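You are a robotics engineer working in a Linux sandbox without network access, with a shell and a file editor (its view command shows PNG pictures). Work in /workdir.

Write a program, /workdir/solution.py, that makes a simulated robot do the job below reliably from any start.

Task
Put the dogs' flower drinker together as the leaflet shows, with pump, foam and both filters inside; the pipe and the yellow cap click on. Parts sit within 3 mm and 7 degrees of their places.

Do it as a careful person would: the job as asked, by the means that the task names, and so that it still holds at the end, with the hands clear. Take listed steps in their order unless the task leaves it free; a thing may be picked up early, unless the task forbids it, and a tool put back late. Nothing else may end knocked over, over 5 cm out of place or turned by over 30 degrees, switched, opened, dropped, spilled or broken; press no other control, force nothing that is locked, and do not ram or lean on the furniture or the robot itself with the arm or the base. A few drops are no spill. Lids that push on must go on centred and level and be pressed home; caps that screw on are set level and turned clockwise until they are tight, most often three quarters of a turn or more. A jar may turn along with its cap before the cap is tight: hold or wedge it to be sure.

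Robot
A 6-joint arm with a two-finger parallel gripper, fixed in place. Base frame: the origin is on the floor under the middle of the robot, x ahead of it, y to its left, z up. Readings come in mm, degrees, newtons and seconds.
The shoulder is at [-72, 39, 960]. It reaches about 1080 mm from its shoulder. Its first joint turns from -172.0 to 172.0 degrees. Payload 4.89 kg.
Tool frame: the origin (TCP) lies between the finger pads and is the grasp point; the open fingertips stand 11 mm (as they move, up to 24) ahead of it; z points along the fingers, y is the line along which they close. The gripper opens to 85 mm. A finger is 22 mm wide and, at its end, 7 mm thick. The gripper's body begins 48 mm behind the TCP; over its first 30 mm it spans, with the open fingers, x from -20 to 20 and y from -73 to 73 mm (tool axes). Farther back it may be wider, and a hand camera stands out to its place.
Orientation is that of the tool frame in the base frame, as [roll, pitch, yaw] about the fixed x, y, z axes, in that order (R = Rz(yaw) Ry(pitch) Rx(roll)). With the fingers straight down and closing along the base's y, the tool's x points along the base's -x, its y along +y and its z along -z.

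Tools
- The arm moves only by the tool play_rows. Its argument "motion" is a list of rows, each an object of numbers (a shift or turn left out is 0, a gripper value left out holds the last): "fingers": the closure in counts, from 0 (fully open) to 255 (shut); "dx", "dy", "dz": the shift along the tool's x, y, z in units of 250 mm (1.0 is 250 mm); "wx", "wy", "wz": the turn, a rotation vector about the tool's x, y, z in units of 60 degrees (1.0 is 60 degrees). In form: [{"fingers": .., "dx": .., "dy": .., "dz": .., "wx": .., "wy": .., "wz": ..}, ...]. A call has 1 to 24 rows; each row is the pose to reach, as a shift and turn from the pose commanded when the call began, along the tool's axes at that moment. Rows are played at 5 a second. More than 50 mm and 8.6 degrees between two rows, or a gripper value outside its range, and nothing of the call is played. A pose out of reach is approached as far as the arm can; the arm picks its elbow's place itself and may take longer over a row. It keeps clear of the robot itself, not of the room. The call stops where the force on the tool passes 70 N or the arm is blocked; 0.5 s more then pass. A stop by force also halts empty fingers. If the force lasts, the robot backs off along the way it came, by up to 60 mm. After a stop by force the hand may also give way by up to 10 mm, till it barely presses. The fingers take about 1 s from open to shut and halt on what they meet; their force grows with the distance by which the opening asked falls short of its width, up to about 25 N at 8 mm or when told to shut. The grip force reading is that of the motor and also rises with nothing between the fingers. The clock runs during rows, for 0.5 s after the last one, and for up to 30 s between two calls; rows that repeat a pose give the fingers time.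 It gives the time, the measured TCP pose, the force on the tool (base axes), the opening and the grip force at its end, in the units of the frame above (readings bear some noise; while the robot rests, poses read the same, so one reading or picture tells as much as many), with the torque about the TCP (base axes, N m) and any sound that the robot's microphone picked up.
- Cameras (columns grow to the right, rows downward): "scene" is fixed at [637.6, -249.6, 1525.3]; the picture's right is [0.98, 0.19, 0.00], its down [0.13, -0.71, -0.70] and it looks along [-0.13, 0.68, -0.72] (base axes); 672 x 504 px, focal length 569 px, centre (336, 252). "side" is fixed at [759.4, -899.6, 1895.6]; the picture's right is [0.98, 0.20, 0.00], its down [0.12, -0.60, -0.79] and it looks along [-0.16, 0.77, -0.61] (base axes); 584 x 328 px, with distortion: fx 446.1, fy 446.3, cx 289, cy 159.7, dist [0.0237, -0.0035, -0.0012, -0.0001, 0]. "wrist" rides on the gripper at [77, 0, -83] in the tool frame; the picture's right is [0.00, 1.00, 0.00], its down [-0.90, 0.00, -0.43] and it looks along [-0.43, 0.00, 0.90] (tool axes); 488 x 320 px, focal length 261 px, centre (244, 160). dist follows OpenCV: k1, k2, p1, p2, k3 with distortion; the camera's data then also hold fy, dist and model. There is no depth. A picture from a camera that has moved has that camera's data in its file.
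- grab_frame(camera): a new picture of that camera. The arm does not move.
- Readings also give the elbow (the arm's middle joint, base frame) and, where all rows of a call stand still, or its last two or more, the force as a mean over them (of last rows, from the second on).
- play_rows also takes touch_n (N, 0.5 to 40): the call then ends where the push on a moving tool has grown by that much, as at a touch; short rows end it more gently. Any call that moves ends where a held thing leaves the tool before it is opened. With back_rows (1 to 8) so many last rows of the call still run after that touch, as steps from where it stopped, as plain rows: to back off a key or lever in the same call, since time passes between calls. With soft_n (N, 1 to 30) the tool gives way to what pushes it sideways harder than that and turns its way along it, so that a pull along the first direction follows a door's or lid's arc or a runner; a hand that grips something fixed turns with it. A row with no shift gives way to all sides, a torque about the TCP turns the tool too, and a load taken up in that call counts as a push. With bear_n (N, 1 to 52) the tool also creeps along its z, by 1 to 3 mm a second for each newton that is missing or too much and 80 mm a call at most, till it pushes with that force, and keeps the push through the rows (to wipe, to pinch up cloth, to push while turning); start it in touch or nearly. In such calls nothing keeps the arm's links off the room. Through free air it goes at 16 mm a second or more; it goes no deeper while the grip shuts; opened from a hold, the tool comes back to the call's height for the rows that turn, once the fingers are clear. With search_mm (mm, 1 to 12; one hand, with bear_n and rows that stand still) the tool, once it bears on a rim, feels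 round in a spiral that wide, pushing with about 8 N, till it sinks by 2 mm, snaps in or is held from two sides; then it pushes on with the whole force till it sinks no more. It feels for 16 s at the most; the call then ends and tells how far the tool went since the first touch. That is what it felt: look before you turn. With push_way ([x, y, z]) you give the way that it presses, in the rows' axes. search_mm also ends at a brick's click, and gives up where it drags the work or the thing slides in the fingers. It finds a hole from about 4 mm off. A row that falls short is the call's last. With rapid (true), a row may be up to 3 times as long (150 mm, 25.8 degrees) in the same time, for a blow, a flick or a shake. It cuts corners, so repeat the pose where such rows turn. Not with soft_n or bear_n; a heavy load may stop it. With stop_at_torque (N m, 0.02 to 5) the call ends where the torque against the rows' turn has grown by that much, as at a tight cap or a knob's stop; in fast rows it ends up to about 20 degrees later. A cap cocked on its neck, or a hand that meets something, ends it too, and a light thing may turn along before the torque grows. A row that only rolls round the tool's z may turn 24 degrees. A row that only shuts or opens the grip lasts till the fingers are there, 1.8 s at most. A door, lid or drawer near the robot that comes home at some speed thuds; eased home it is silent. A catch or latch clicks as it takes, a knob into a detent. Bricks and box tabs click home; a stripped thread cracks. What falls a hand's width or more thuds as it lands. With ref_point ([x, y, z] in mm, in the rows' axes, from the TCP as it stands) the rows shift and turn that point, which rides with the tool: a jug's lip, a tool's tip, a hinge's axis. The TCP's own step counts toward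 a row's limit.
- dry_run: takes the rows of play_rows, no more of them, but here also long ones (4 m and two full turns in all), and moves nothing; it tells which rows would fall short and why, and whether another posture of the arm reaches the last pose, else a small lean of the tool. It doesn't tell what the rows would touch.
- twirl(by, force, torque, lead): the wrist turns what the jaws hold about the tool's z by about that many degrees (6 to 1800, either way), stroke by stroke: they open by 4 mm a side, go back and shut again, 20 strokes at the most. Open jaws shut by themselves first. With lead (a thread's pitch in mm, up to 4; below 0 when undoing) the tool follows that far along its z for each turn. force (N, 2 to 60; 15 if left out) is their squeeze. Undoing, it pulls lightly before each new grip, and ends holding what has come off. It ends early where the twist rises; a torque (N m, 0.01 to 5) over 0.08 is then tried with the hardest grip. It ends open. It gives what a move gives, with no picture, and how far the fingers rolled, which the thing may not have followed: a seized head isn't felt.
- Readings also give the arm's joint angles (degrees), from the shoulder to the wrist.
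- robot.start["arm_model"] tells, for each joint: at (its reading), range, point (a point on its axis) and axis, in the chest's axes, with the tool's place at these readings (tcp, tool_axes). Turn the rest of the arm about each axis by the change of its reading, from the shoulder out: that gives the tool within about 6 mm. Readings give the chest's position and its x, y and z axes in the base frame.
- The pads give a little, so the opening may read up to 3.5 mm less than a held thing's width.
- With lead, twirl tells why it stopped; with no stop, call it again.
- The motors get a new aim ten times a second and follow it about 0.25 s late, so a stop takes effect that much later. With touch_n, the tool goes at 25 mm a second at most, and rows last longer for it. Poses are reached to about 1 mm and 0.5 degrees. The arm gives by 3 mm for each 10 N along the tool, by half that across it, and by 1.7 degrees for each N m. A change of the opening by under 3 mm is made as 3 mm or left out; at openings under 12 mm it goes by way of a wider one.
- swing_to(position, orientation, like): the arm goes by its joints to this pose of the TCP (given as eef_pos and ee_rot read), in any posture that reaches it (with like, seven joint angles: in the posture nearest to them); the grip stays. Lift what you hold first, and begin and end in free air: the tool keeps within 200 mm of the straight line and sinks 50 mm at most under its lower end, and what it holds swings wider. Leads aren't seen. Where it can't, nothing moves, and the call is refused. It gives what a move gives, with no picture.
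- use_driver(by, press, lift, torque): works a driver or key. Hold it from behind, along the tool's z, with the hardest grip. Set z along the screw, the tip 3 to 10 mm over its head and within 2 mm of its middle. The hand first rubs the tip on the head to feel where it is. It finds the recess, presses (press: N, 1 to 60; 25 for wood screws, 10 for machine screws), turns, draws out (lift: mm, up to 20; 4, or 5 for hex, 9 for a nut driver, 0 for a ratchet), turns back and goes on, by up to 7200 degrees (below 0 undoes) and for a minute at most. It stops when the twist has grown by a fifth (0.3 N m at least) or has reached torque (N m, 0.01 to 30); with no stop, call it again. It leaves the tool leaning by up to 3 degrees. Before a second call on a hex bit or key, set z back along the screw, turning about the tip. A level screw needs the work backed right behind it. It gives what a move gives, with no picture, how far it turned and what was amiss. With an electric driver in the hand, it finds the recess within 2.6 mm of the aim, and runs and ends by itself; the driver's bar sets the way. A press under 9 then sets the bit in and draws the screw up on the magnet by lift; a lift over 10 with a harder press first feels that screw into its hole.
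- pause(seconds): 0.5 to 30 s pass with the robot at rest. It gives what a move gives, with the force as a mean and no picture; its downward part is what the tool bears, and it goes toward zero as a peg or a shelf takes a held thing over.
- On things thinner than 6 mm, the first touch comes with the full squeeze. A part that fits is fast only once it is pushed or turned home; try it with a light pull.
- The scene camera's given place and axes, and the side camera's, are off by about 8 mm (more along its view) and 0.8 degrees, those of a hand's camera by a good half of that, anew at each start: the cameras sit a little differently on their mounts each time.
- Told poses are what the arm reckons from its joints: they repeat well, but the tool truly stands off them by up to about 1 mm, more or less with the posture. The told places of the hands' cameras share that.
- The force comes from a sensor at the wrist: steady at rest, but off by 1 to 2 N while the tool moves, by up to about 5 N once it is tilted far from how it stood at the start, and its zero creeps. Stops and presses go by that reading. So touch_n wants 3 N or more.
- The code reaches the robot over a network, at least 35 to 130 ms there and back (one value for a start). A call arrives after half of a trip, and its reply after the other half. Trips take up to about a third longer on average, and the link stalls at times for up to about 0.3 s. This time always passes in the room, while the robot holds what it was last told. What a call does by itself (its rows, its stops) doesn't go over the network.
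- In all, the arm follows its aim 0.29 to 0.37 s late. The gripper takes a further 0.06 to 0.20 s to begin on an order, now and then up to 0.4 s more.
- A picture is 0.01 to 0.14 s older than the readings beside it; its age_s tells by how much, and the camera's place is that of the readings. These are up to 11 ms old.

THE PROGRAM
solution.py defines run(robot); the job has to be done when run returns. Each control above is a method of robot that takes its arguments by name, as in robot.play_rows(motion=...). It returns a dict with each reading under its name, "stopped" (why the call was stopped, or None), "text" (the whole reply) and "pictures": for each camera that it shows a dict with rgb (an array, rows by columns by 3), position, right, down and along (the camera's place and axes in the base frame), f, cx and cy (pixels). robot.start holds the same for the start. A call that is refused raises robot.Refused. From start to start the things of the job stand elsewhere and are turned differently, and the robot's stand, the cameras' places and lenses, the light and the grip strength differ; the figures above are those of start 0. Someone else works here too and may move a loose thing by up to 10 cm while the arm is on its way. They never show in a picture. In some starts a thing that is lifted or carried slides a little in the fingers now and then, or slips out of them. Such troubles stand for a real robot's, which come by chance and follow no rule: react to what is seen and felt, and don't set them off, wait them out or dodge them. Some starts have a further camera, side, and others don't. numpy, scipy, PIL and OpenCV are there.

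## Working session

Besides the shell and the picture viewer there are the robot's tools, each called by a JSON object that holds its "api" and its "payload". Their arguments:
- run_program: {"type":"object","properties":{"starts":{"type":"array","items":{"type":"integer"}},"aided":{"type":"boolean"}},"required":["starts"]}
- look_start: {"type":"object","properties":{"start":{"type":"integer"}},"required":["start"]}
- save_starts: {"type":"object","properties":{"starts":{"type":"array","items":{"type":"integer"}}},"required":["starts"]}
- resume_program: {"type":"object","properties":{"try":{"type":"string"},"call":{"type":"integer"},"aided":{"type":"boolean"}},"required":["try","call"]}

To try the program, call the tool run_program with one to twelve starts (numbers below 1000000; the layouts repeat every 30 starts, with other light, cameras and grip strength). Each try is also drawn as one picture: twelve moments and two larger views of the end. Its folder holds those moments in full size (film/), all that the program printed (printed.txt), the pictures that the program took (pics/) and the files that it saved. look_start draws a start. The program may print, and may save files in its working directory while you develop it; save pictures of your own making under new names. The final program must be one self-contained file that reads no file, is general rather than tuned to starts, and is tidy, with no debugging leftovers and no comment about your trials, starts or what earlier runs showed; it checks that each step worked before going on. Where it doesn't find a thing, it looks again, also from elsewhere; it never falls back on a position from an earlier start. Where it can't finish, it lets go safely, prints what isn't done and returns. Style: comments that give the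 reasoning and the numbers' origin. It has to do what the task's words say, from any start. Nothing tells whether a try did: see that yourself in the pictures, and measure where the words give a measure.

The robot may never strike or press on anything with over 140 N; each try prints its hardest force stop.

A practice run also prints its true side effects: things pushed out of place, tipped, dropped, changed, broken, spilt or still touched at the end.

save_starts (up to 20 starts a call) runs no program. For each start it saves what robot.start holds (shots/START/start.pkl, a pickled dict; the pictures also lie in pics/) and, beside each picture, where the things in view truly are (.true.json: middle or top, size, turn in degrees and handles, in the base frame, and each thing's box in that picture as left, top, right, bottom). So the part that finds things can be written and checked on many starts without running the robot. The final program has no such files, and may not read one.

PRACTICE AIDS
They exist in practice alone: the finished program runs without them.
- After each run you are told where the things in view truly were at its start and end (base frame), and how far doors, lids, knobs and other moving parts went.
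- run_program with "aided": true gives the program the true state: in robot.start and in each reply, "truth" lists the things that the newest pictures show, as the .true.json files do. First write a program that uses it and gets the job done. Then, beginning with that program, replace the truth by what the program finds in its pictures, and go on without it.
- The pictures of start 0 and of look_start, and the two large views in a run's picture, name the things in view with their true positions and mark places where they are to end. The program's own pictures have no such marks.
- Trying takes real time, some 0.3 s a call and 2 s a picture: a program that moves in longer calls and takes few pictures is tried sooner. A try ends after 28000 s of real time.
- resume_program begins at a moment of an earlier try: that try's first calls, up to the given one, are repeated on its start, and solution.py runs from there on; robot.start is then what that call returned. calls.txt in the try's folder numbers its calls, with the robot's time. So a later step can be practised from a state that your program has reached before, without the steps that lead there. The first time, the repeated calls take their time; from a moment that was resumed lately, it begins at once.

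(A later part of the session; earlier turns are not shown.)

```bash
cd /workdir && wc -l src/*.py dev/tail.py && cat src/70_fitter.py
```

```text
   88 src/10_geometry.py
  248 src/20_shapes.py
  289 src/30_vision.py
  180 src/50_arm.py
  399 src/60_bench.py
  419 src/70_fitter.py
   76 dev/tail.py
 1699 total


# ------------------------------------------------------------------------------------------------
# Taking and fitting parts
# ------------------------------------------------------------------------------------------------

class Grasp:
    """A way to hold a part: the tool's pose in the part's frame, with the fingertips' middle at `tips`."""

    def __init__(self, tips, heading, lean, width, cost=0.0, frame=np.eye(4), play=5.0):
        self.width, self.cost = width, cost
        self.gape = width + 2 * play        # the opening when the fingers come down or let go
        self.T = frame @ hand(tips, heading, lean) @ pose((0, 0, -tip_ahead(width)))


def pipe_grasps():
    """Given for the pipe as it lies, with x along it; `roll` goes round it, for one that leans or stands."""
    grasps = []
    for roll in range(0, 360, 20):
        frame, cost = pose(yaw=roll) @ pose(pitch=-90), abs(wrap(roll)) / 2
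        # A hand that leans by 45 degrees over the lying pipe leans the other way when the pipe stands.
        # The pads' lowest corners, 11 mm off their middle, come 5.5 mm under the pipe's axis.
        grasps += [Grasp((along, 0, 11 * np.sin(np.radians(lean)) - 5.5), 0, -lean, 14,
                         cost + abs(lean - 45) / 3 + abs(along - 48) / 3, frame)
                   for lean in (45, 37, 53) for along in (48, 40, 56)]
        # These only serve to move it: by the tube, or by the collar where a wall is close.
        holds = ((36, 5, 14, 10), (56, 4.5, 14, 15), (6, 7, 20.8, 15), (66, 4.5, 14, 25),
                 (6, 1.5, 20.8, 30), (-1, 1.5, 20.8, 35), (13, 1.5, 20.8, 35))
        grasps += [Grasp((along, 0, -depth), heading, lean, width, cost + more + abs(lean - 3), frame, 3.5)
                   for heading in (0, 180) for lean in (3, -15, 20, -35, 40) for along, depth, width, more in holds
                   if cost < 25]
    return grasps


def top_grasps(shape):
    """From above and as deep as can be, since parts slide by some 5 mm. The hand leans, grips higher
    or grips off the middle only where it is short of reach or room."""
    around, block_sides = range(0, 360, 15), (0, -9, 9)
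    # Headings with their width and cost; heights of the fingertips over the part's underside; offsets.
    ways, lows, offsets = {
        PUMP: ([((0, 180), 36, 0), ((90, 270), 48, 30)], (12.5, 20), block_sides),
        FOAM: ([((0, 180), 36, 0), ((90, 270), 40, 30)], (12.5, 18), block_sides),
        FILTER: ([((0, 180), 50, 0), ((90, 270), 40, 20)], (4, 6, 8.5), block_sides),
        PAN: ([(around, 32, 0)], (22,), (0,)),
        DECK: ([(around, 44, 0)], (7,), (0,)),
        RING: ([(np.arange(22.5, 360, 45), 57, 0)], (2.5,), (0,)),
        CAP: ([(around, 23.2, 0)], (3,), (0,))}[shape]
    return [Grasp(aside * towards(heading) + (0, 0, low + 11 * abs(np.sin(np.radians(lean)))), heading, lean, width,
                  cost + 4 * (low - lows[0]) + 3 * abs(aside) + abs(lean) + 6 * (5 - play), play=play)
            for headings, width, cost in ways for heading in headings for low in lows for aside in offsets
            for lean in (0, 10, -10, 20, -20) for play in (5, 2.5)]


def turning_grasps(shape):
    """From all round a closing axis, for a part that has fallen over: at a slant, they turn it by a quarter."""
    axes = {PUMP: [(0, 36), (90, 48)], FOAM: [(0, 36), (90, 40)], FILTER: [(0, 50), (90, 40)],
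            RING: [(22.5, 57)], CAP: [(0, 23.2)]}
    return [Grasp(apply(hand(shape.middle, heading + back, lean), (0, 0, deep)), heading + back, lean, width,
                  40 + abs(wrap(lean, 90)) / 9 + 2 * (9 - deep))
            for heading, width in axes.get(shape, ()) for back in (0, 180) for deep in (9, 4, 1, -3)
            for lean in (-135, -125, -90, -55, -45, -35, 35, 45, 55, 90, 125, 135, 180)]


class Hold:
    """A part in the fingers."""

    def __init__(self, part, grasp, T):
        self.part, self.grasp = part, grasp
        self.T = T              # its pose in the tool frame
        self.origin = part.T    # where it was taken from

    @property
    def points(self):
        return apply(self.T, self.part.shape.points[::2])


# How a part may shift between the pads, in the tool's axes; a round one may also roll.
SLID = np.array([6, 1, 6, 1, 8, 1])
ROLLED = np.array([6, 1, 6, 1, 8, 5])
UNMOVED = np.array([1, 1, 0.5, 0.3, 0.3, 0.3])
# From how high over its seat a part may be let go. A filter ends flush, so the fingers cannot follow it down.
FALL = {FILTER: 12, RING: 4, CAP: 4}


class Fitter:
    def __init__(self, arm, bench):
        self.arm, self.bench, self.hold = arm, bench, None
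        self.grasps = {part.shape: pipe_grasps() if part.shape is PIPE else top_grasps(part.shape) + turning_grasps(part.shape)
                       for part in bench.parts[1:]}

    # ---- Planning ----

    def room(self, T, grasp, solids):
        """The room round the hand at a pose and on its way down. The body, sampled coarsely, wants 8 mm more."""
        fingers = np.vstack([finger_points(grasp.width), finger_points(grasp.gape)])
        filled = solids + placed_solids([slab(90, 65, 0, RIM, 16)], self.bench.basin)   # only fingers go into the basin
        return min(min(clearance(apply(raised(T, rise), fingers), solids, 5),
                       clearance(apply(raised(T, rise), BODY), filled, 13) - 8) for rise in (0, 15, 45))

    def awkward(self, T):
        """The camera is best on the robot's side of the hand; opposite, the last joint's range ends."""
        return (wrap(bearing(-T[:3, 0]) - self.arm.kinematics.azimuth(T[:3, 3])) / 60) ** 2

    def stop_for(self, T, grasp, solids, fall=0):
        """How far over a pose, up to `fall`, the hand has to stop; None if it cannot work there."""
        if T[2, 2] > -0.45 or self.room(raised(T, fall), grasp, solids) < 0.2:
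            return None
        if not all(self.arm.reaches(raised(T, rise), solids) for rise in (fall, 100)):
            return None
        return next(rise for rise in range(fall + 1) if self.room(raised(T, rise), grasp, solids) >= 0.2)

    def options(self, part, lying):
        """The grasps that work on a part that lies so, the best first."""
        solids, things = self.bench.obstacles(part), self.bench.things(part)
        ends, tight = [lying] + [self.bench.basin @ part.seat] * (len(part.shape.likes) == 1), []
        for grasp in sorted(self.grasps[part.shape], key=lambda g: g.cost + sum(self.awkward(T @ g.T) for T in ends)):
            if self.stop_for(lying @ grasp.T, grasp, solids) is not None:
                if self.room(lying @ grasp.T, grasp, things) > 2:
                    yield grasp
                else:
                    tight.append(grasp)
        yield from tight

    def seat_for(self, part, grasp):
        """The handiest of the like poses in which a part may sit that suits a grasp, in the basin's frame."""
        basin, solids = self.bench.basin, self.bench.obstacles(part)
        seats = [part.seat @ pose(yaw=yaw) for yaw in range(0, 360, part.shape.symmetry or 15)]
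        seats.sort(key=lambda seat: self.awkward(basin @ seat @ grasp.T))
        return next((seat for seat in seats
                     if self.stop_for(basin @ seat @ grasp.T, grasp, solids, FALL.get(part.shape, 0)) is not None), None)

    def direct(self, part, lying):
        """The best grasp that works both where the part lies and at its seat, or None."""
        return next((g for g in self.options(part, lying) if self.seat_for(part, g) is not None), None)

    def free_places(self, part, rest, grasp, near):
        """Poses in the trays where a part held so can be laid down clear of everything, the nearest first."""
        bench, shape = self.bench, part.shape
        others, solids = bench.things(part) + bench.rims, bench.obstacles(part)
        box = skin(*np.c_[shape.middle - shape.size / 2, shape.middle + shape.size / 2].ravel(), 10)
        spots = [apply(tray, (x, y, TRAY_FLOOR)) for tray in bench.trays
                 for x in range(-90, 91, 30) for y in range(-105, 106, 30)]
        for spot in sorted(spots, key=lambda spot: np.linalg.norm(spot - near)):
            for turn in (140, -140, 110, -110, 70, -70, 30, -30):
                T = pose(spot, self.arm.kinematics.azimuth(spot) + turn) @ rest
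                footprint = apply(T, box) * (1, 1, 0) + (0, 0, spot[2] + 3)
                if (clearance(footprint, others) > min(22, 1000 / shape.reach)
                        and self.stop_for(T @ grasp.T, grasp, solids, 4) is not None):
                    yield T

    def detour(self, part):
        """A grasp for a part as it lies and a free place for it, where it lies handier; or None."""
        shape = part.shape
        for number, rest in enumerate(shape.rests[:max(1, rest_number(shape, part.T))]):
            suited = (g for g in self.options(part, part.T) if (rest @ g.T)[2, 2] < -0.45)
            for grasp in itertools.islice(suited, 6):
                for T in itertools.islice(self.free_places(part, rest, grasp, part.T[:3, 3]), 30):
                    if number or self.direct(part, T):
                        return grasp, T
        return None

    # ---- Handling ----

    def take(self, part, grasp, pictures):
        """Grips a part that the pictures show."""
        arm, bench, shape = self.arm, self.bench, part.shape
        hover = 45 + shape.size[2] * (shape is not PIPE)
        while clearance(apply(raised(part.T @ grasp.T, hover), finger_points(OPEN)), bench.obstacles()) < 20:
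            hover += 10
        arm.travel(raised(part.T @ grasp.T, hover), bench.obstacles(), opening=OPEN)
        bench.settle(part, pictures, bench.snap())
        goal = part.T @ grasp.T
        arm.move([raised(goal, hover - 8)] * 4, grasp.gape)
        if arm.lower(goal, 5):
            if arm.T[2, 3] > goal[2, 3] + 1.5:
                grasp.cost += 12
                raise Failed(f"the fingers met something at the {shape.name}")
            arm.rise(0.6)
        arm.grip(grasp.width - 10)      # the full squeeze comes 8 mm under a thing's width
        debug("grip", part, None, arm.opening, hand_angles(goal), arm.T[:3, 3] - goal[:3, 3], grasp.cost)
        if not arm.holds or not -(10 if shape in (FOAM, PIPE) else 4) < arm.opening - grasp.width < 2.5:
            grasp.cost, part.T = grasp.cost + 3, None
            raise Failed(f"the fingers missed the {shape.name}")
        self.hold = Hold(part, grasp, inverse(arm.T) @ part.T)
        part.T, part.clicked = None, False

    def carry(self, goal):
        """Lifts the held part, straight up at first, and takes it to a pose."""
        arm, hold = self.arm, self.hold
        if clearance(apply(arm.T, hold.points), self.bench.obstacles()) < 10:
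            arm.rise(25)
        arm.travel(goal @ inverse(hold.T), self.bench.obstacles(), hold.points)
        self.assure_hold()

    def assure_hold(self):
        if not self.arm.holds:
            raise Failed(f"the {self.hold.part.shape.name} has slipped out")

    def inspect(self, picture):
        """Brings the held part's pose in the fingers up to date."""
        hold, tool = self.hold, self.arm.T
        shape, pads = hold.part.shape, tool @ pose((0, 0, 15))
        spread = ROLLED if shape in (PAN, DECK, RING) else SLID
        if shape is FOAM:
            shape = foam(self.arm.opening)
        # The part is close to the camera, so a small slide takes its edges far: start from many.
        turns = [(0, 0, yaw) for yaw in (-12, -6, 6, 12)] if spread is ROLLED else [(0, -7, 0), (0, 7, 0)]
        slides = [from_twist(np.r_[x, 0, z, turn]) for x in (0, -3, 3) for z in (0, 3, 6) for turn in [(0, 0, 0)] + turns]
        before = inverse(pads) @ tool @ hold.T
        found = [fit(shape, pads @ before, [picture], spread, (), (4, 3, 2, 1.5), pads, T=pads @ slide @ before)
                 for slide in slides]
        firm = fit(shape, pads @ before, [picture], UNMOVED, (), (4, 3, 2, 1.5), pads)

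        def credit(sighting):
            """One picture tells depth poorly, so a slide has to earn its belief; upward it is unlikely."""
            slide = to_twist(inverse(pads) @ sighting.T @ inverse(before))
            doubt = np.hypot(slide[0], slide[2]) / 30 + max(0, -slide[2]) / 30 + np.linalg.norm(slide[3:]) / 60
            return sighting.support + sighting.colour / 3 - doubt + 0.04 * (sighting is firm)

        best = max([firm, *found], key=credit)
        debug("held slid", hold.part, best, to_twist(inverse(pads) @ best.T @ inverse(before)), "firm %.2f" % firm.support)
        if best.support < 0.45:
            raise Failed(f"the {shape.name} does not lie in the fingers as it should")
        hold.T = inverse(tool) @ best.T

    def release(self, height):
        self.arm.grip(self.hold.grasp.gape)
        self.hold.part.trace, self.hold = self.arm.T[:3, 3], None
        self.arm.rise(height)

    def lay_down(self, place):
        arm, hold = self.arm, self.hold
        self.carry(raised(place, 25))
        arm.lower(raised(place @ inverse(hold.T), -4), 3)
        hold.part.T = place
        self.release(45)

    def feel_home(self, goal):
        """Lowers the held part to its goal. The fits have some 0.4 mm of play, so it may have to feel its way.

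        Feeling drags the light basin along, so it is tried only twice at any one height."""
        arm, below, in_vain = self.arm, raised(goal, -7), 0
        while True:
            height = arm.T[2, 3]
            touched = arm.lower(below, 6)
            debug("down", self.hold.part, None, to_twist(inverse(goal) @ arm.T), arm.lift, arm.heard, bool(touched))
            self.assure_hold()
            if arm.T[2, 3] < goal[2, 3] + 3:
                return bool(touched) or "snap" in arm.heard
            in_vain = 0 if arm.T[2, 3] < height - 1.5 else in_vain + 1
            if in_vain == 2:
                return False
            height = arm.T[2, 3]
            arm.press(9, 1, search_mm=2 + 1.5 * in_vain)
            in_vain = -1 if arm.T[2, 3] < height - 2 else in_vain
            below = raised(arm.aim, below[2, 3] - arm.aim[2, 3])

    def put(self, seat):
        """Carries the held part to its seat, sets it in and lets go."""
        arm, bench, hold = self.arm, self.bench, self.hold
        part, shape = hold.part, hold.part.shape
        hover = bench.summit() + 20 - (bench.basin @ seat)[2, 3]
        for _ in range(2):
            self.carry(raised(bench.basin @ seat, hover))
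            picture = bench.snap()
            self.inspect(picture)
            if not bench.follow([picture], placed_solids(shape.solids, arm.T @ hold.T)):
                break
            goal = bench.basin @ seat @ inverse(hold.T)
            fall = self.stop_for(goal, hold.grasp, bench.obstacles(), FALL.get(shape, 0) + 2)
            if fall is None:
                raise Failed(f"the {shape.name} has slid too far in the fingers")
            arm.move(arm.line(arm.aim, raised(goal, hover - 8)))
            arm.heard = ""
            if self.feel_home(raised(goal, fall)):
                if part.clicks and "snap" not in arm.heard:
                    arm.lower(raised(arm.aim, -9), 20)
                    debug("push", part, None, to_twist(inverse(goal) @ arm.T), arm.lift, arm.heard)
                part.clicked = part.clicks and "snap" in arm.heard
                return self.release(hover)
        self.recover()
        bench.refind_drinker()      # it may have been moved
        raise Failed(f"the {shape.name} did not go home")

    def click(self, part):
        """Presses a part on from above with the shut fingers, where it slid in their grip before it clicked."""
        arm, solids = self.arm, self.bench.obstacles()
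        top = apply(part.T, (0, 0, part.shape.size[2]))
        heading = arm.kinematics.azimuth(top)
        goal = hand(top + (0, 0, tip_ahead(0)), heading)
        arm.travel(raised(goal, 25), solids, opening=0)
        arm.heard = ""
        arm.lower(raised(goal, -6), 5)
        for force in (22, 33):      # push fits take up to 30 N
            if "snap" not in arm.heard and arm.T[2, 3] > goal[2, 3] - 5:
                arm.press(force, 2)
                debug("click", part, None, to_twist(inverse(goal) @ arm.T), arm.lift, arm.heard)
        part.clicked = "snap" in arm.heard
        arm.rise(30)

    def straighten(self, part, pictures):
        """Turns a part that sits on the pipe into line, where it is."""
        grasp = next(self.options(part, part.T), None)
        if grasp is None:
            raise Failed(f"the {part.shape.name} cannot be reached")
        self.take(part, grasp, pictures)
        arm, hold = self.arm, self.hold
        turn = bearing((inverse(hold.origin) @ aligned(part.shape, self.bench.basin, hold.origin))[:3, 0])
        arm.play(arm.line(arm.aim, hold.origin @ pose(yaw=turn) @ inverse(hold.T)))
        self.release(45)

    def shift(self, part, pictures):
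        """Lays a part handier. Where neighbours hem it in, the nearest that can be taken makes way."""
        plan = self.detour(part)
        if plan is None:
            distance = {other: clearance(apply(part.T, part.shape.points), placed_solids(other.shape.solids, other.T), 60)
                        for other in self.bench.parts if other is not part and not other.fitted and other.T is not None}
            part = next((other for other in sorted(distance, key=distance.get)
                         if distance[other] < 60 and self.detour(other)), None)
            if part is None:
                raise Failed("no grasp works where it lies")
            pictures = self.bench.locate(part)
            plan = self.detour(part)
        if plan:
            self.take(part, plan[0], pictures)
            self.lay_down(plan[1])

    def recover(self):
        """Leaves the hand empty and clear, whatever went wrong."""
        arm, bench, hold = self.arm, self.bench, self.hold
        if hold and arm.holds:
            shape, place = hold.part.shape, hold.origin
            if np.linalg.norm((place - bench.basin)[:2, 3]) < 110:      # not back into the drinker
                rest = shape.rests[rest_number(shape, place)]
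                place = next(self.free_places(hold.part, rest, hold.grasp, place[:3, 3]), place)
            return self.lay_down(place)
        if hold:        # the arm stops as soon as a part falls
            hold.part.trace, self.hold = arm.T[:3, 3], None
        if clearance(apply(arm.T, finger_points(round(arm.opening))), bench.obstacles()) < 25:
            arm.grip(min(OPEN, arm.opening + 8))
            arm.rise(40)

    def attempt(self, part):
        """Brings a part one step nearer to being fitted."""
        bench, shape = self.bench, part.shape
        pictures = bench.locate(part)
        off, turned = bench.misfit(part)
        if not off and turned > 4.5 and shape in (DECK, RING):
            self.straighten(part, pictures)
        elif off or turned > 4.5:
            grasp = self.direct(part, part.T)
            if grasp is None:
                return self.shift(part, pictures)
            seat = self.seat_for(part, grasp)
            self.take(part, grasp, pictures)
            self.put(seat)
        seated = bench.check(part, bench.seat_views(part))
        if seated and part.clicks and not part.clicked:
            self.click(part)
            seated = part.clicked and bench.check(part, bench.seat_views(part))
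        if not seated:
            raise Failed(f"the {shape.name} does not sit right")
        part.fitted = True

    def install(self, part):
        troubled = False
        for _ in range(12):
            try:
                if troubled:
                    self.recover()
                troubled = False
                self.attempt(part)
            except Failed as failure:
                print(f"Trying again: {failure}.")
                troubled = True
            if part.fitted:
                return
        raise Failed(f"the {part.shape.name} could not be fitted")

    def review(self):
        """Deck and daisy turn freely on the pipe, so the work on top of them may have turned them."""
        bench = self.bench
        for part in (p for p in bench.parts if p.shape in (DECK, RING)):
            for _ in range(4):
                pictures = bench.seat_views(part)
                part.fitted = bench.check(part, pictures)
                if part.fitted:
                    break
                off, turned = bench.misfit(part)
                if not off and turned > 4.5:
                    self.straighten(part, pictures)
            else:
                raise Failed(f"the {part.shape.name} does not sit right any more")

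    def let_go(self):
        """Sets down what is held and draws the hand back, as far as that can be done."""
        for _ in range(2):
            with contextlib.suppress(Failed):
                self.recover()


def run(robot):
    # In the leaflet's order, each with its seat: along the basin's length, and over the table.
    parts = [Part(BASIN), Part(FOAM, FOAM_X, FLOOR), Part(PUMP, PUMP_X, FLOOR), Part(PIPE, 0, 38), Part(PAN, 0, 54),
             Part(FILTER, -FILTER_X, 60), Part(FILTER, FILTER_X, 60), Part(DECK, 0, 74), Part(RING, 0, 96),
             Part(CAP, 0, 110)]
    arm = Arm(robot)
    bench = Bench(robot, arm, parts)
    fitter = Fitter(arm, bench)
    try:
        bench.take_bearings()
        bench.survey()
        for part in parts[1:]:
            fitter.install(part)
        fitter.review()
        print("The drinker is put together.")
    except Failed as failure:
        fitter.let_go()
        print(f"Giving up: {failure}. Not fitted: {', '.join(p.shape.name for p in parts if not p.fitted)}.")
```

```bash
cd /workdir && cat src/60_bench.py
```

```text
# ------------------------------------------------------------------------------------------------
# The bench: what stands where, and how the robot finds that out
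# ------------------------------------------------------------------------------------------------

class Part:
    def __init__(self, shape, x=0.0, z=0.0):
        self.shape, self.seat = shape, pose((x, 0, z))      # its place in the basin's frame
        self.fitted = shape is BASIN
        self.clicks, self.clicked = shape in (PIPE, CAP), False
        self.T = None           # where it lies before it is fitted, if that is known
        self.trace = None       # where to look for it first


def normal(shape, T):
    """Of all the poses that look like T, the one nearest to one of the shape's rests."""
    poses = T @ shape.likes
    return poses[(poses[:, 2, :3] @ np.array(shape.rests)[:, 2, :3].T).max(1).argmax()]


def rest_number(shape, T):
    return int(np.argmax([T[2, :3] @ rest[2, :3] for rest in shape.rests]))


def levelled(shape, T, height):
    """The nearest pose in which a part rests on a level floor at that height."""
    rest = shape.rests[rest_number(shape, T)]
    turn = T[:3, :3] @ rest[:3, :3].T
    yaw = np.degrees(np.arctan2(turn[1, 0] - turn[0, 1], turn[0, 0] + turn[1, 1]))
    return pose((*apply(T, shape.middle)[:2], height), yaw) @ rest


def askew(shape):
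    """Poses of a part that leans on something, close enough together for a fit to bridge."""
    if shape is PIPE:
        return [shape.grounded(pose(pitch=pitch)) for pitch in (30, 50, 72, 112, 132, 152)]
    return [shape.grounded(pose(pitch=pitch, roll=roll) @ rest) for rest in shape.rests
            for pitch, roll in ((20, 0), (-20, 0), (0, 20), (0, -20))]


class Bench:
    def __init__(self, robot, arm, parts):
        self.robot, self.arm, self.parts = robot, arm, parts
        self.cameras = {name: Camera() for name in robot.start["pictures"]}
        self.table = 740.0      # a table's usual height, until it is measured
        self.basin = self.centre = None
        self.trays, self.rims, self.fixtures = [], [], []

    def place_of(self, part):
        return self.basin @ part.seat if part.fitted and self.basin is not None else part.T

    def things(self, but=None, colour=None):
        """The solids of the basin and of all parts (or those of a colour), but for one."""
        return [s for part in self.parts
                if part is not but and self.place_of(part) is not None and colour in (None, part.shape.colour)
                for s in placed_solids(part.shape.solids, self.place_of(part))]

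    def obstacles(self, but=None):
        return self.things(but) + self.rims + self.fixtures + [solid((0, 0, 1, self.table))]

    def floor(self, point):
        """The height of the table, or of the floor of the tray or basin, under a point."""
        floors = [(T, TRAY, TRAY_FLOOR) for T in self.trays] + [(self.basin, BASIN, FLOOR)]
        return self.table + max(z * (abs(apply(inverse(T), point)) < shape.size / 2)[:2].all() for T, shape, z in floors)

    def summit(self):
        """The height of the drinker as far as it is built."""
        return self.table + max(p.seat[2, 3] + p.shape.size[2] for p in self.parts if p.fitted)

    def snap(self, name="wrist"):
        fingers = placed_solids(finger_solids(self.arm.opening), self.arm.T) if name == "wrist" else ()
        return Picture(self.robot.grab_frame(camera=name)["pictures"][name], self.cameras[name], fingers)

    def view(self, point, distance, turn=0.0, lean=-22.0):
        """A hand picture of a point, from the pose nearest to the wanted one that is in reach and free.

        The camera is tilted by 25 degrees, so it looks about straight down at the usual lean."""
        heading, solids = self.arm.kinematics.azimuth(point) + turn, self.obstacles()
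        body = np.vstack([finger_points(OPEN), BODY])
        changes = itertools.product((0, 30, 60, 120), (0, -30, 30, -60, 60, -turn), (0, 8, -8, 16, -16, 26, 38, 50))
        for farther, aside, more in sorted(changes, key=lambda c: c[0] + abs(c[1]) / 2 + 2 * abs(c[2])):
            T = hand((0, 0, 0), heading + aside, lean + more)
            T = shifted(T, point - apply(T, LENS + (distance + farther) * SIGHT))
            if clearance(apply(T, body), solids) > 25 and all(self.arm.reaches(raised(T, h), solids) for h in (0, 20)):
                self.arm.travel(T, solids, opening=OPEN)
                return self.snap()
        raise Failed("no view of that place is in reach")

    # ---- The basin ----

    def balance(self, picture):
        """Evens out a camera's colours by the table top round the basin, whose beige is known."""
        ring = apply(self.basin, oblong(115, 90, 0, spacing=20)[:, :3])
        ring = ring[picture.inside(picture.project(ring)) & ~hidden(ring, picture.place[:3, 3], self.things())]
        if len(ring):
            tone = np.log(picture.colours(ring) + 6)
            picture.camera.gain *= np.exp((0.01, 0, -0.13) - np.median(tone - tone[:, 1:2], 0))
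            picture.camera.gain *= 165 / np.exp(np.percentile(tone[:, 1], 85))      # by its unshaded side

    def overviews(self):
        """Pictures of the whole table: by the fixed cameras, then by the hand from high up."""
        yield from (self.snap(name) for name in ("scene", "side") if name in self.cameras)
        kinematics = self.arm.kinematics
        for turn in (-40, -70, -10, 20):
            point = kinematics.points[0] + 650 * towards(kinematics.azimuth(kinematics.tool[:3, 3]) + turn)
            yield self.view(np.r_[point[:2], self.table], 520, lean=-10)

    def find_basin(self):
        """The basin and the leaflet behind it, to about 25 mm."""
        for picture in self.overviews():
            eye, sight = picture.place[:3, 3], picture.place[:3, 2]
            middle = pose(eye + sight * (self.table - eye[2]) / sight[2])
            best = best_of(detect(picture, BASIN, middle, 650, spread=np.array([20, 20, 10, 1, 1, 10])))
            debug("basin", self.parts[0], best)
            if best.merit > 0.6:
                break
        else:
            raise Failed("the basin was not found")
        self.basin = pose(best.T[:3, 3], bearing(best.T[:3, 0]))
        if self.centre is not None:
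            return
        self.centre = self.basin[:3, 3]
        self.balance(picture)
        azimuth = self.arm.kinematics.azimuth(self.centre)
        behind = pose(self.centre + 260 * towards(azimuth), azimuth)
        best = best_of(detect(picture, LEAFLET, behind, 250, spread=np.array([30, 30, 5, 1, 1, 10]), swing=45))
        debug("leaflet", None, best)
        # Unseen, it is given all the room behind the basin.
        for T in [best.T] if best.support > 0.7 else [behind @ pose((-60, aside, 0)) for aside in (-150, 150)]:
            self.fixtures += placed_solids(LEAFLET.solids, T)

    def calibrate(self, first_turn):
        """The hand camera's true mount and the basin's true place, from views all round the basin."""
        camera, pictures, matches = self.cameras["wrist"], [], []
        camera.correction = np.eye(4)
        free, tilted = np.array([50, 50, 20, 0.01, 0.01, 20]), np.array([20, 20, 10, 1, 1, 10])
        for turn, lean, distance in ((first_turn, -15, 330), (90, -22, 210), (140, 0, 250), (0, 22, 210),
                                     (-90, -22, 210), (-140, 0, 250)):
            picture = self.view(apply(self.basin, BASIN.middle), distance, turn, lean)
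            if pictures:
                best = best_of(detect(picture, BASIN, self.basin, 25, spread=tilted, swing=5, count=4))
            else:
                best = best_of(s for rise in (-16, 0, 16)
                               for s in detect(picture, BASIN, raised(self.basin, rise), 150, spread=tilted, count=4))
            debug("calibrate", self.parts[0], best)
            if best.merit < 0.55:
                raise Failed("the basin is not where it was")
            if not pictures:
                self.basin = pose(best.T[:3, 3], bearing(best.T[:3, 0]))
                self.balance(picture)
            pictures.append(picture)
            matches.append(match(picture, BASIN, best.T, (), 1.5))
            for scale in (5, 0.5):
                self.basin = adjust(matches, self.basin, self.basin, free, pose(self.basin[:3, 3]), scale, camera)
        self.basin = fit(BASIN, self.basin, pictures, free, reaches=(1.5, 1.5, 1.5), camera=camera).T
        debug("calibrated", self.parts[0], Sighting(self.basin), [round(float(fit(BASIN, self.basin, [p], reaches=()).support), 2) for p in pictures], to_twist(camera.correction))
        if min(fit(BASIN, self.basin, [p], reaches=()).support for p in pictures) < 0.7:
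            raise Failed("the views of the basin do not agree")
        self.table = self.basin[2, 3]

    def take_bearings(self):
        for number, turn in enumerate((0, 40, -40, 80, -80)):
            if number % 2 == 0:
                self.find_basin()
            try:
                return self.calibrate(turn)
            except Failed as failure:
                print(f"Looking again: {failure}.")
        raise Failed("the basin's place could not be measured")

    def lid(self):
        """The topmost of basin, pan and deck: its edges show where the drinker stands."""
        return [p for p in self.parts if p.fitted and p.shape in (BASIN, PAN, DECK)][-1]

    def follow(self, pictures, covers=(), guess=None):
        """Brings the drinker's place up to date; False if the pictures show that it is not there."""
        lid = self.lid()
        place = self.place_of(lid) if guess is None else guess
        solids = [s for p in self.parts if p.fitted and p is not lid
                  for s in placed_solids(p.shape.solids, place @ inverse(lid.seat) @ p.seat)]
        sighting = track(lid.shape, place, pictures, solids + list(covers))
        debug("follow", lid, sighting, to_twist(inverse(self.place_of(lid)) @ sighting.T))
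        if sighting.share > 0.3 and sighting.support > 0.55:
            self.basin = pose((*sighting.T[:2, 3], self.table), bearing(sighting.T[:3, 0]))
        return sighting.support > 0.55 or sighting.share < 0.15

    def refind_drinker(self):
        """Looks for the drinker from farther and farther away, after it has been moved."""
        lid = self.lid()
        for distance, turn in ((300, 0), (420, 0), (420, 90), (420, -90)):
            picture = self.view(self.place_of(lid)[:3, 3], distance, turn, -10)
            best = best_of(detect(picture, lid.shape, self.place_of(lid), 160))
            debug("refind", lid, best)
            if best.merit > 0.55 and self.follow([picture], guess=aligned(lid.shape, best.T, self.place_of(lid))):
                if self.follow([self.view(self.place_of(lid)[:3, 3], 230)]):
                    return
        raise Failed("the drinker was not found again")

    # ---- The loose parts ----

    def plausible(self, part, T, pictures):
        """No thing lies inside another or in the floor, and an upright pump shows its label."""
        shape, slack = part.shape, 3 if len(pictures) > 1 else 7     # one picture tells depth poorly
        bored = shape in (PAN, DECK, RING, CAP)     # the pipe goes through their middles
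        points = apply(T, shape.edges[:, :3] if bored else np.vstack([shape.edges[:, :3], shape.middle]))
        return (clearance(points, self.things(part)) > -min(slack, 4)
                and apply(T, shape.points)[:, 2].min() > self.floor(apply(T, shape.middle)) - slack
                and (shape is not PUMP or tilt(T) > 45 or label_contrast(pictures[0], T) > 1.45))

    def stands_out(self, part, T, picture):
        """0 to 1: how far a part's colour ends at its outline, and is not just that of its twin."""
        shape = part.shape
        _, pixels, normals, _ = picture.edges_of(shape, T, self.things(part))
        if shape.colour in ("white", "steel") or len(pixels) < 10:      # too much else is grey
            return 1.0
        step, twins = picture.inward(shape, T, pixels, normals), self.things(part, shape.colour)
        outline = ~picture.covers(placed_solids(shape.solids, T), pixels - step)
        inner, outer = pixels + 2 * step, (pixels - 2.5 * step)[outline]
        outer = outer[~picture.covers(twins + picture.fingers, outer)]
        # Shaded steel and white pass for black too, but are lighter than a black part beside them.
        lightest = np.percentile(picture.soft[picture.index(inner)][:, 1], 75)
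        spilt = picture.shows(shape.pure_colour, outer) & (picture.soft[picture.index(outer)][:, 1] < 1.3 * lightest)
        return (1 - 0.8 * spilt.sum() / max(len(outer), 10)) * min(1.0, 2.5 * (1 - picture.covers(twins, inner).mean()))

    def sift(self, part, sightings, pictures):
        """The sightings of a part that can be true, the best first. In doubt it has not tumbled."""
        kept = [s for s in sightings if s.merit > 0.3 and self.plausible(part, s.T, pictures)]
        for sighting in kept:
            sighting.merit *= np.mean([self.stands_out(part, sighting.T, picture) for picture in pictures])
            if rest_number(part.shape, normal(part.shape, sighting.T)):
                sighting.merit *= 0.85 if part.shape is PUMP else 0.95
        return sorted(kept, key=lambda s: -s.merit)

    def spot(self, part, picture, place, radius, postures, spread=ROUGH, count=6):
        """Sightings of a part in these postures, within `radius` of a place and at its height."""
        things = self.things(part)
        found = [s for posture in postures
                 for s in detect(picture, part.shape, shifted(posture, place), radius, things, spread, count=count)]
        return self.sift(part, found, [picture])

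    def on_floor(self, point):
        return np.r_[point[:2], self.table + TRAY_FLOOR]

    def beside(self, side):
        """About the middle of the tray to the basin's left (1) or right (-1)."""
        azimuth = self.arm.kinematics.azimuth(self.centre)
        return self.on_floor(self.centre + 300 * towards(azimuth + 90 * side) - 40 * towards(azimuth))

    def survey(self):
        """Looks at the trays on both sides of the basin, and notes all parts that show."""
        views = [(self.view(self.beside(side), 430, -20 * side, -15), self.beside(side)) for side in (-1, 1)]
        for part in sorted(self.parts[1:], key=lambda p: -p.shape.size.prod()):
            best = best_of(s for view in views for s in self.spot(part, *view, 280, part.shape.rests[:1], count=8))
            if best.merit > 0.6:
                part.T = best.T
            debug("survey", part, best)
        across = self.arm.kinematics.azimuth(self.centre) - 90
        for (picture, place), pegs in zip(views, ([], [PEG])):
            best = best_of(detect(picture, TRAY, pose((*place[:2], self.table), across), 180, self.things(), swing=45))
            if best.support > 0.5:
                self.trays.append(best.T)
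                self.rims += placed_solids(TRAY.solids[:4] + pegs, best.T)
                self.fixtures += placed_solids(TRAY.solids[4:], best.T)
            debug("tray", None, best)

    def close_view(self, shape, point, turn=0.0, lean=-22.0):
        return self.view(point, 170 + shape.reach / 2, turn, lean)

    def confirm(self, part, picture):
        """The sighting of a part close to where it is thought to lie."""
        found = detect(picture, part.shape, part.T, 10, self.things(part), LEANING, swing=12, count=3)
        return best_of(s for s in found if self.plausible(part, s.T, [picture]))

    def examine(self, part, rough):
        """Finds out how a part lies near a rough pose, from two sides. Returns the pictures, or None."""
        shape, things = part.shape, self.things(part)
        middle = apply(rough, shape.middle)
        place = np.r_[middle[:2], max(self.floor(middle), apply(rough, shape.points)[:, 2].min())]
        above = self.close_view(shape, middle)
        guesses = self.spot(part, above, place, 45, shape.rests, LOOSE, 3)
        if best_of(guesses).merit < 0.9:
            guesses += self.spot(part, above, place, 45, askew(shape), LOOSE, 3)
        debug("examine above", part, best_of(guesses))
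        if best_of(guesses).merit < 0.45:
            return None
        pictures = [above, self.close_view(shape, apply(best_of(guesses).T, shape.middle), 90, 5)]
        # The first picture leaves open how far down its line of sight the part lies.
        found = [fit(shape, raised(s.T, rise), pictures, LOOSE, things, (10, 6, 4, 2.5, 1.5))
                 for s in sorted(guesses, key=lambda s: -s.merit)[:12] for rise in (-14, 0, 14, 28)]
        best = best_of(self.sift(part, found, pictures))
        debug("examine", part, best)
        if best.merit < 0.6:
            return None
        part.T = best.T
        return pictures

    def search(self, part):
        """Looks for a part round its trace, then all over the table, from three sides in turn."""
        shape, drinker = part.shape, self.basin[:3, 3]
        places = [self.beside(1), self.beside(-1), self.on_floor(drinker)]
        if part.trace is not None:
            places = [self.on_floor(part.trace)] + sorted(places, key=lambda p: np.linalg.norm(p - part.trace))
        tried = []
        for turn, place in itertools.product((0, 70, -70), places):
            picture = self.view(place, 380, turn, -10)
            found = self.spot(part, picture, place, 300, shape.rests[:1])
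            if best_of(found).merit < 0.85:
                found += self.spot(part, picture, place, 300, shape.rests[1:] + askew(shape), LOOSE, 2)
            for height in (20, 50, 72):     # it may lie in the drinker or on it
                if best_of(found).merit < 0.85:
                    found += self.spot(part, picture, drinker + (0, 0, height), 110, shape.rests + askew(shape), LOOSE, 2)
            for _ in range(2):
                best = best_of(s for s in found if s.merit > 0.85
                               or all(np.linalg.norm(apply(s.T, shape.middle)[:2] - p) > 20 for p in tried))
                debug("search", part, best)
                if best.merit < 0.45:
                    break
                pictures = self.examine(part, best.T)
                if pictures:
                    return pictures
                tried.append(apply(best.T, shape.middle)[:2])
                found.remove(best)
        raise Failed(f"the {shape.name} was not found")

    def locate(self, part):
        """Finds a loose part and checks on its neighbours. Returns the close pictures that show it."""
        shape, pictures = part.shape, None
        if part.T is not None:
            part.trace = apply(part.T, shape.middle)
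            pictures = [self.close_view(shape, part.trace)]
            best = self.confirm(part, pictures[0])
            debug("close", part, best)
            part.T = best.T if best.merit > 0.75 else None
            if part.T is None:
                best = best_of([best, *self.spot(part, pictures[0], self.on_floor(part.trace), 140, shape.rests[:1])])
                pictures = self.examine(part, best.T) if best.merit > 0.45 else None
        pictures = pictures or self.search(part)
        part.T, part.trace = normal(shape, part.T), apply(part.T, shape.middle)
        for other in self.parts:
            if other is not part and not other.fitted:
                self.refresh(other, pictures[0], part.trace)
        return pictures

    def refresh(self, part, picture, centre):
        """Brings a part's place up to date, as far as a picture taken for another part shows it."""
        if part.T is not None:
            seen = fit(part.shape, part.T, [picture], ROUGH, self.things(part), (5, 3, 2, 1.5))
            if seen.merit > 0.6:
                part.T = seen.T
            if seen.support > 0.5 or seen.share < 0.6:
                return
            part.trace = apply(part.T, part.shape.middle)
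        best = best_of(self.spot(part, picture, self.on_floor(centre), 150, part.shape.rests[:1]))
        debug("refresh", part, best)
        part.T = best.T if best.merit > 0.7 else None

    def settle(self, part, earlier, last):
        """Fixes a loose part's pose from close pictures; the last one has the say on where it lies."""
        shape, things = part.shape, self.things(part)
        free = fit(shape, part.T, [*earlier, last], LEANING, things, (4, 3, 2, 1.5))
        flat = levelled(shape, free.T, self.floor(free.T[:3, 3]))
        rested = mismatch(shape, flat, free.T) < 2.5 + 0.04 * shape.reach
        sighting = fit(shape, flat if rested else free.T, [last], LEVEL, things, (4, 3, 2, 1.5))
        debug("settle", part, sighting, "free %.2f" % free.support, to_twist(inverse(flat) @ free.T), rested)
        if sighting.support < 0.5 or mismatch(shape, sighting.T, part.T) > 8:
            raise Failed(f"the {shape.name} has moved")
        part.T = aligned(shape, sighting.T, part.T)

    # ---- The fitted parts ----

    def misfit(self, part):
        """Whether a part lies off its seat, and the angle by which it is turned against it."""
        shape, seat = part.shape, self.basin @ part.seat
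        off = to_twist(inverse(seat @ pose(shape.middle)) @ aligned(shape, part.T, seat) @ pose(shape.middle))
        # Parts must sit within 3 mm and 7 degrees, and a picture is good to 1 mm and 2 degrees. The
        # pipe centres pan and deck: if they seem to be aside, the whole drinker has shifted.
        aside, lean = (6, 1.5) if shape in (PAN, DECK) else (2.5, 5)
        high = 4.5 if part.clicks else 2.5      # the click takes the last 2 mm
        if part.clicked:                        # then it is either home or has come off again
            aside, high, lean = 8, 8, 20
        return np.hypot(*off[:2]) > aside or abs(off[2]) > high or np.hypot(*off[3:5]) > lean, abs(off[5])

    def seat_views(self, part):
        """Two pictures of a part's seat: from where the hand is, and from straight above."""
        part.T = self.basin @ part.seat
        return [self.snap(), self.view(apply(part.T, part.shape.middle), 200)]

    def check(self, part, pictures):
        """Whether the pictures show the part in its seat; if not, where they show it is noted."""
        shape = part.shape
        if shape not in (PAN, DECK):
            self.follow(pictures, placed_solids(shape.solids, self.basin @ part.seat))
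        seat = self.basin @ part.seat
        sighting = fit(FLUSH_FILTER if shape is FILTER else shape, seat, pictures, LEANING, self.things(part), (5, 3, 2, 1.5))
        debug("seated", part, sighting, to_twist(inverse(seat) @ aligned(shape, sighting.T, seat)))
        part.T, part.trace = sighting.T, seat[:3, 3]
        off, turned = self.misfit(part)
        return sighting.merit > 0.55 and not off and turned < 4.5
```

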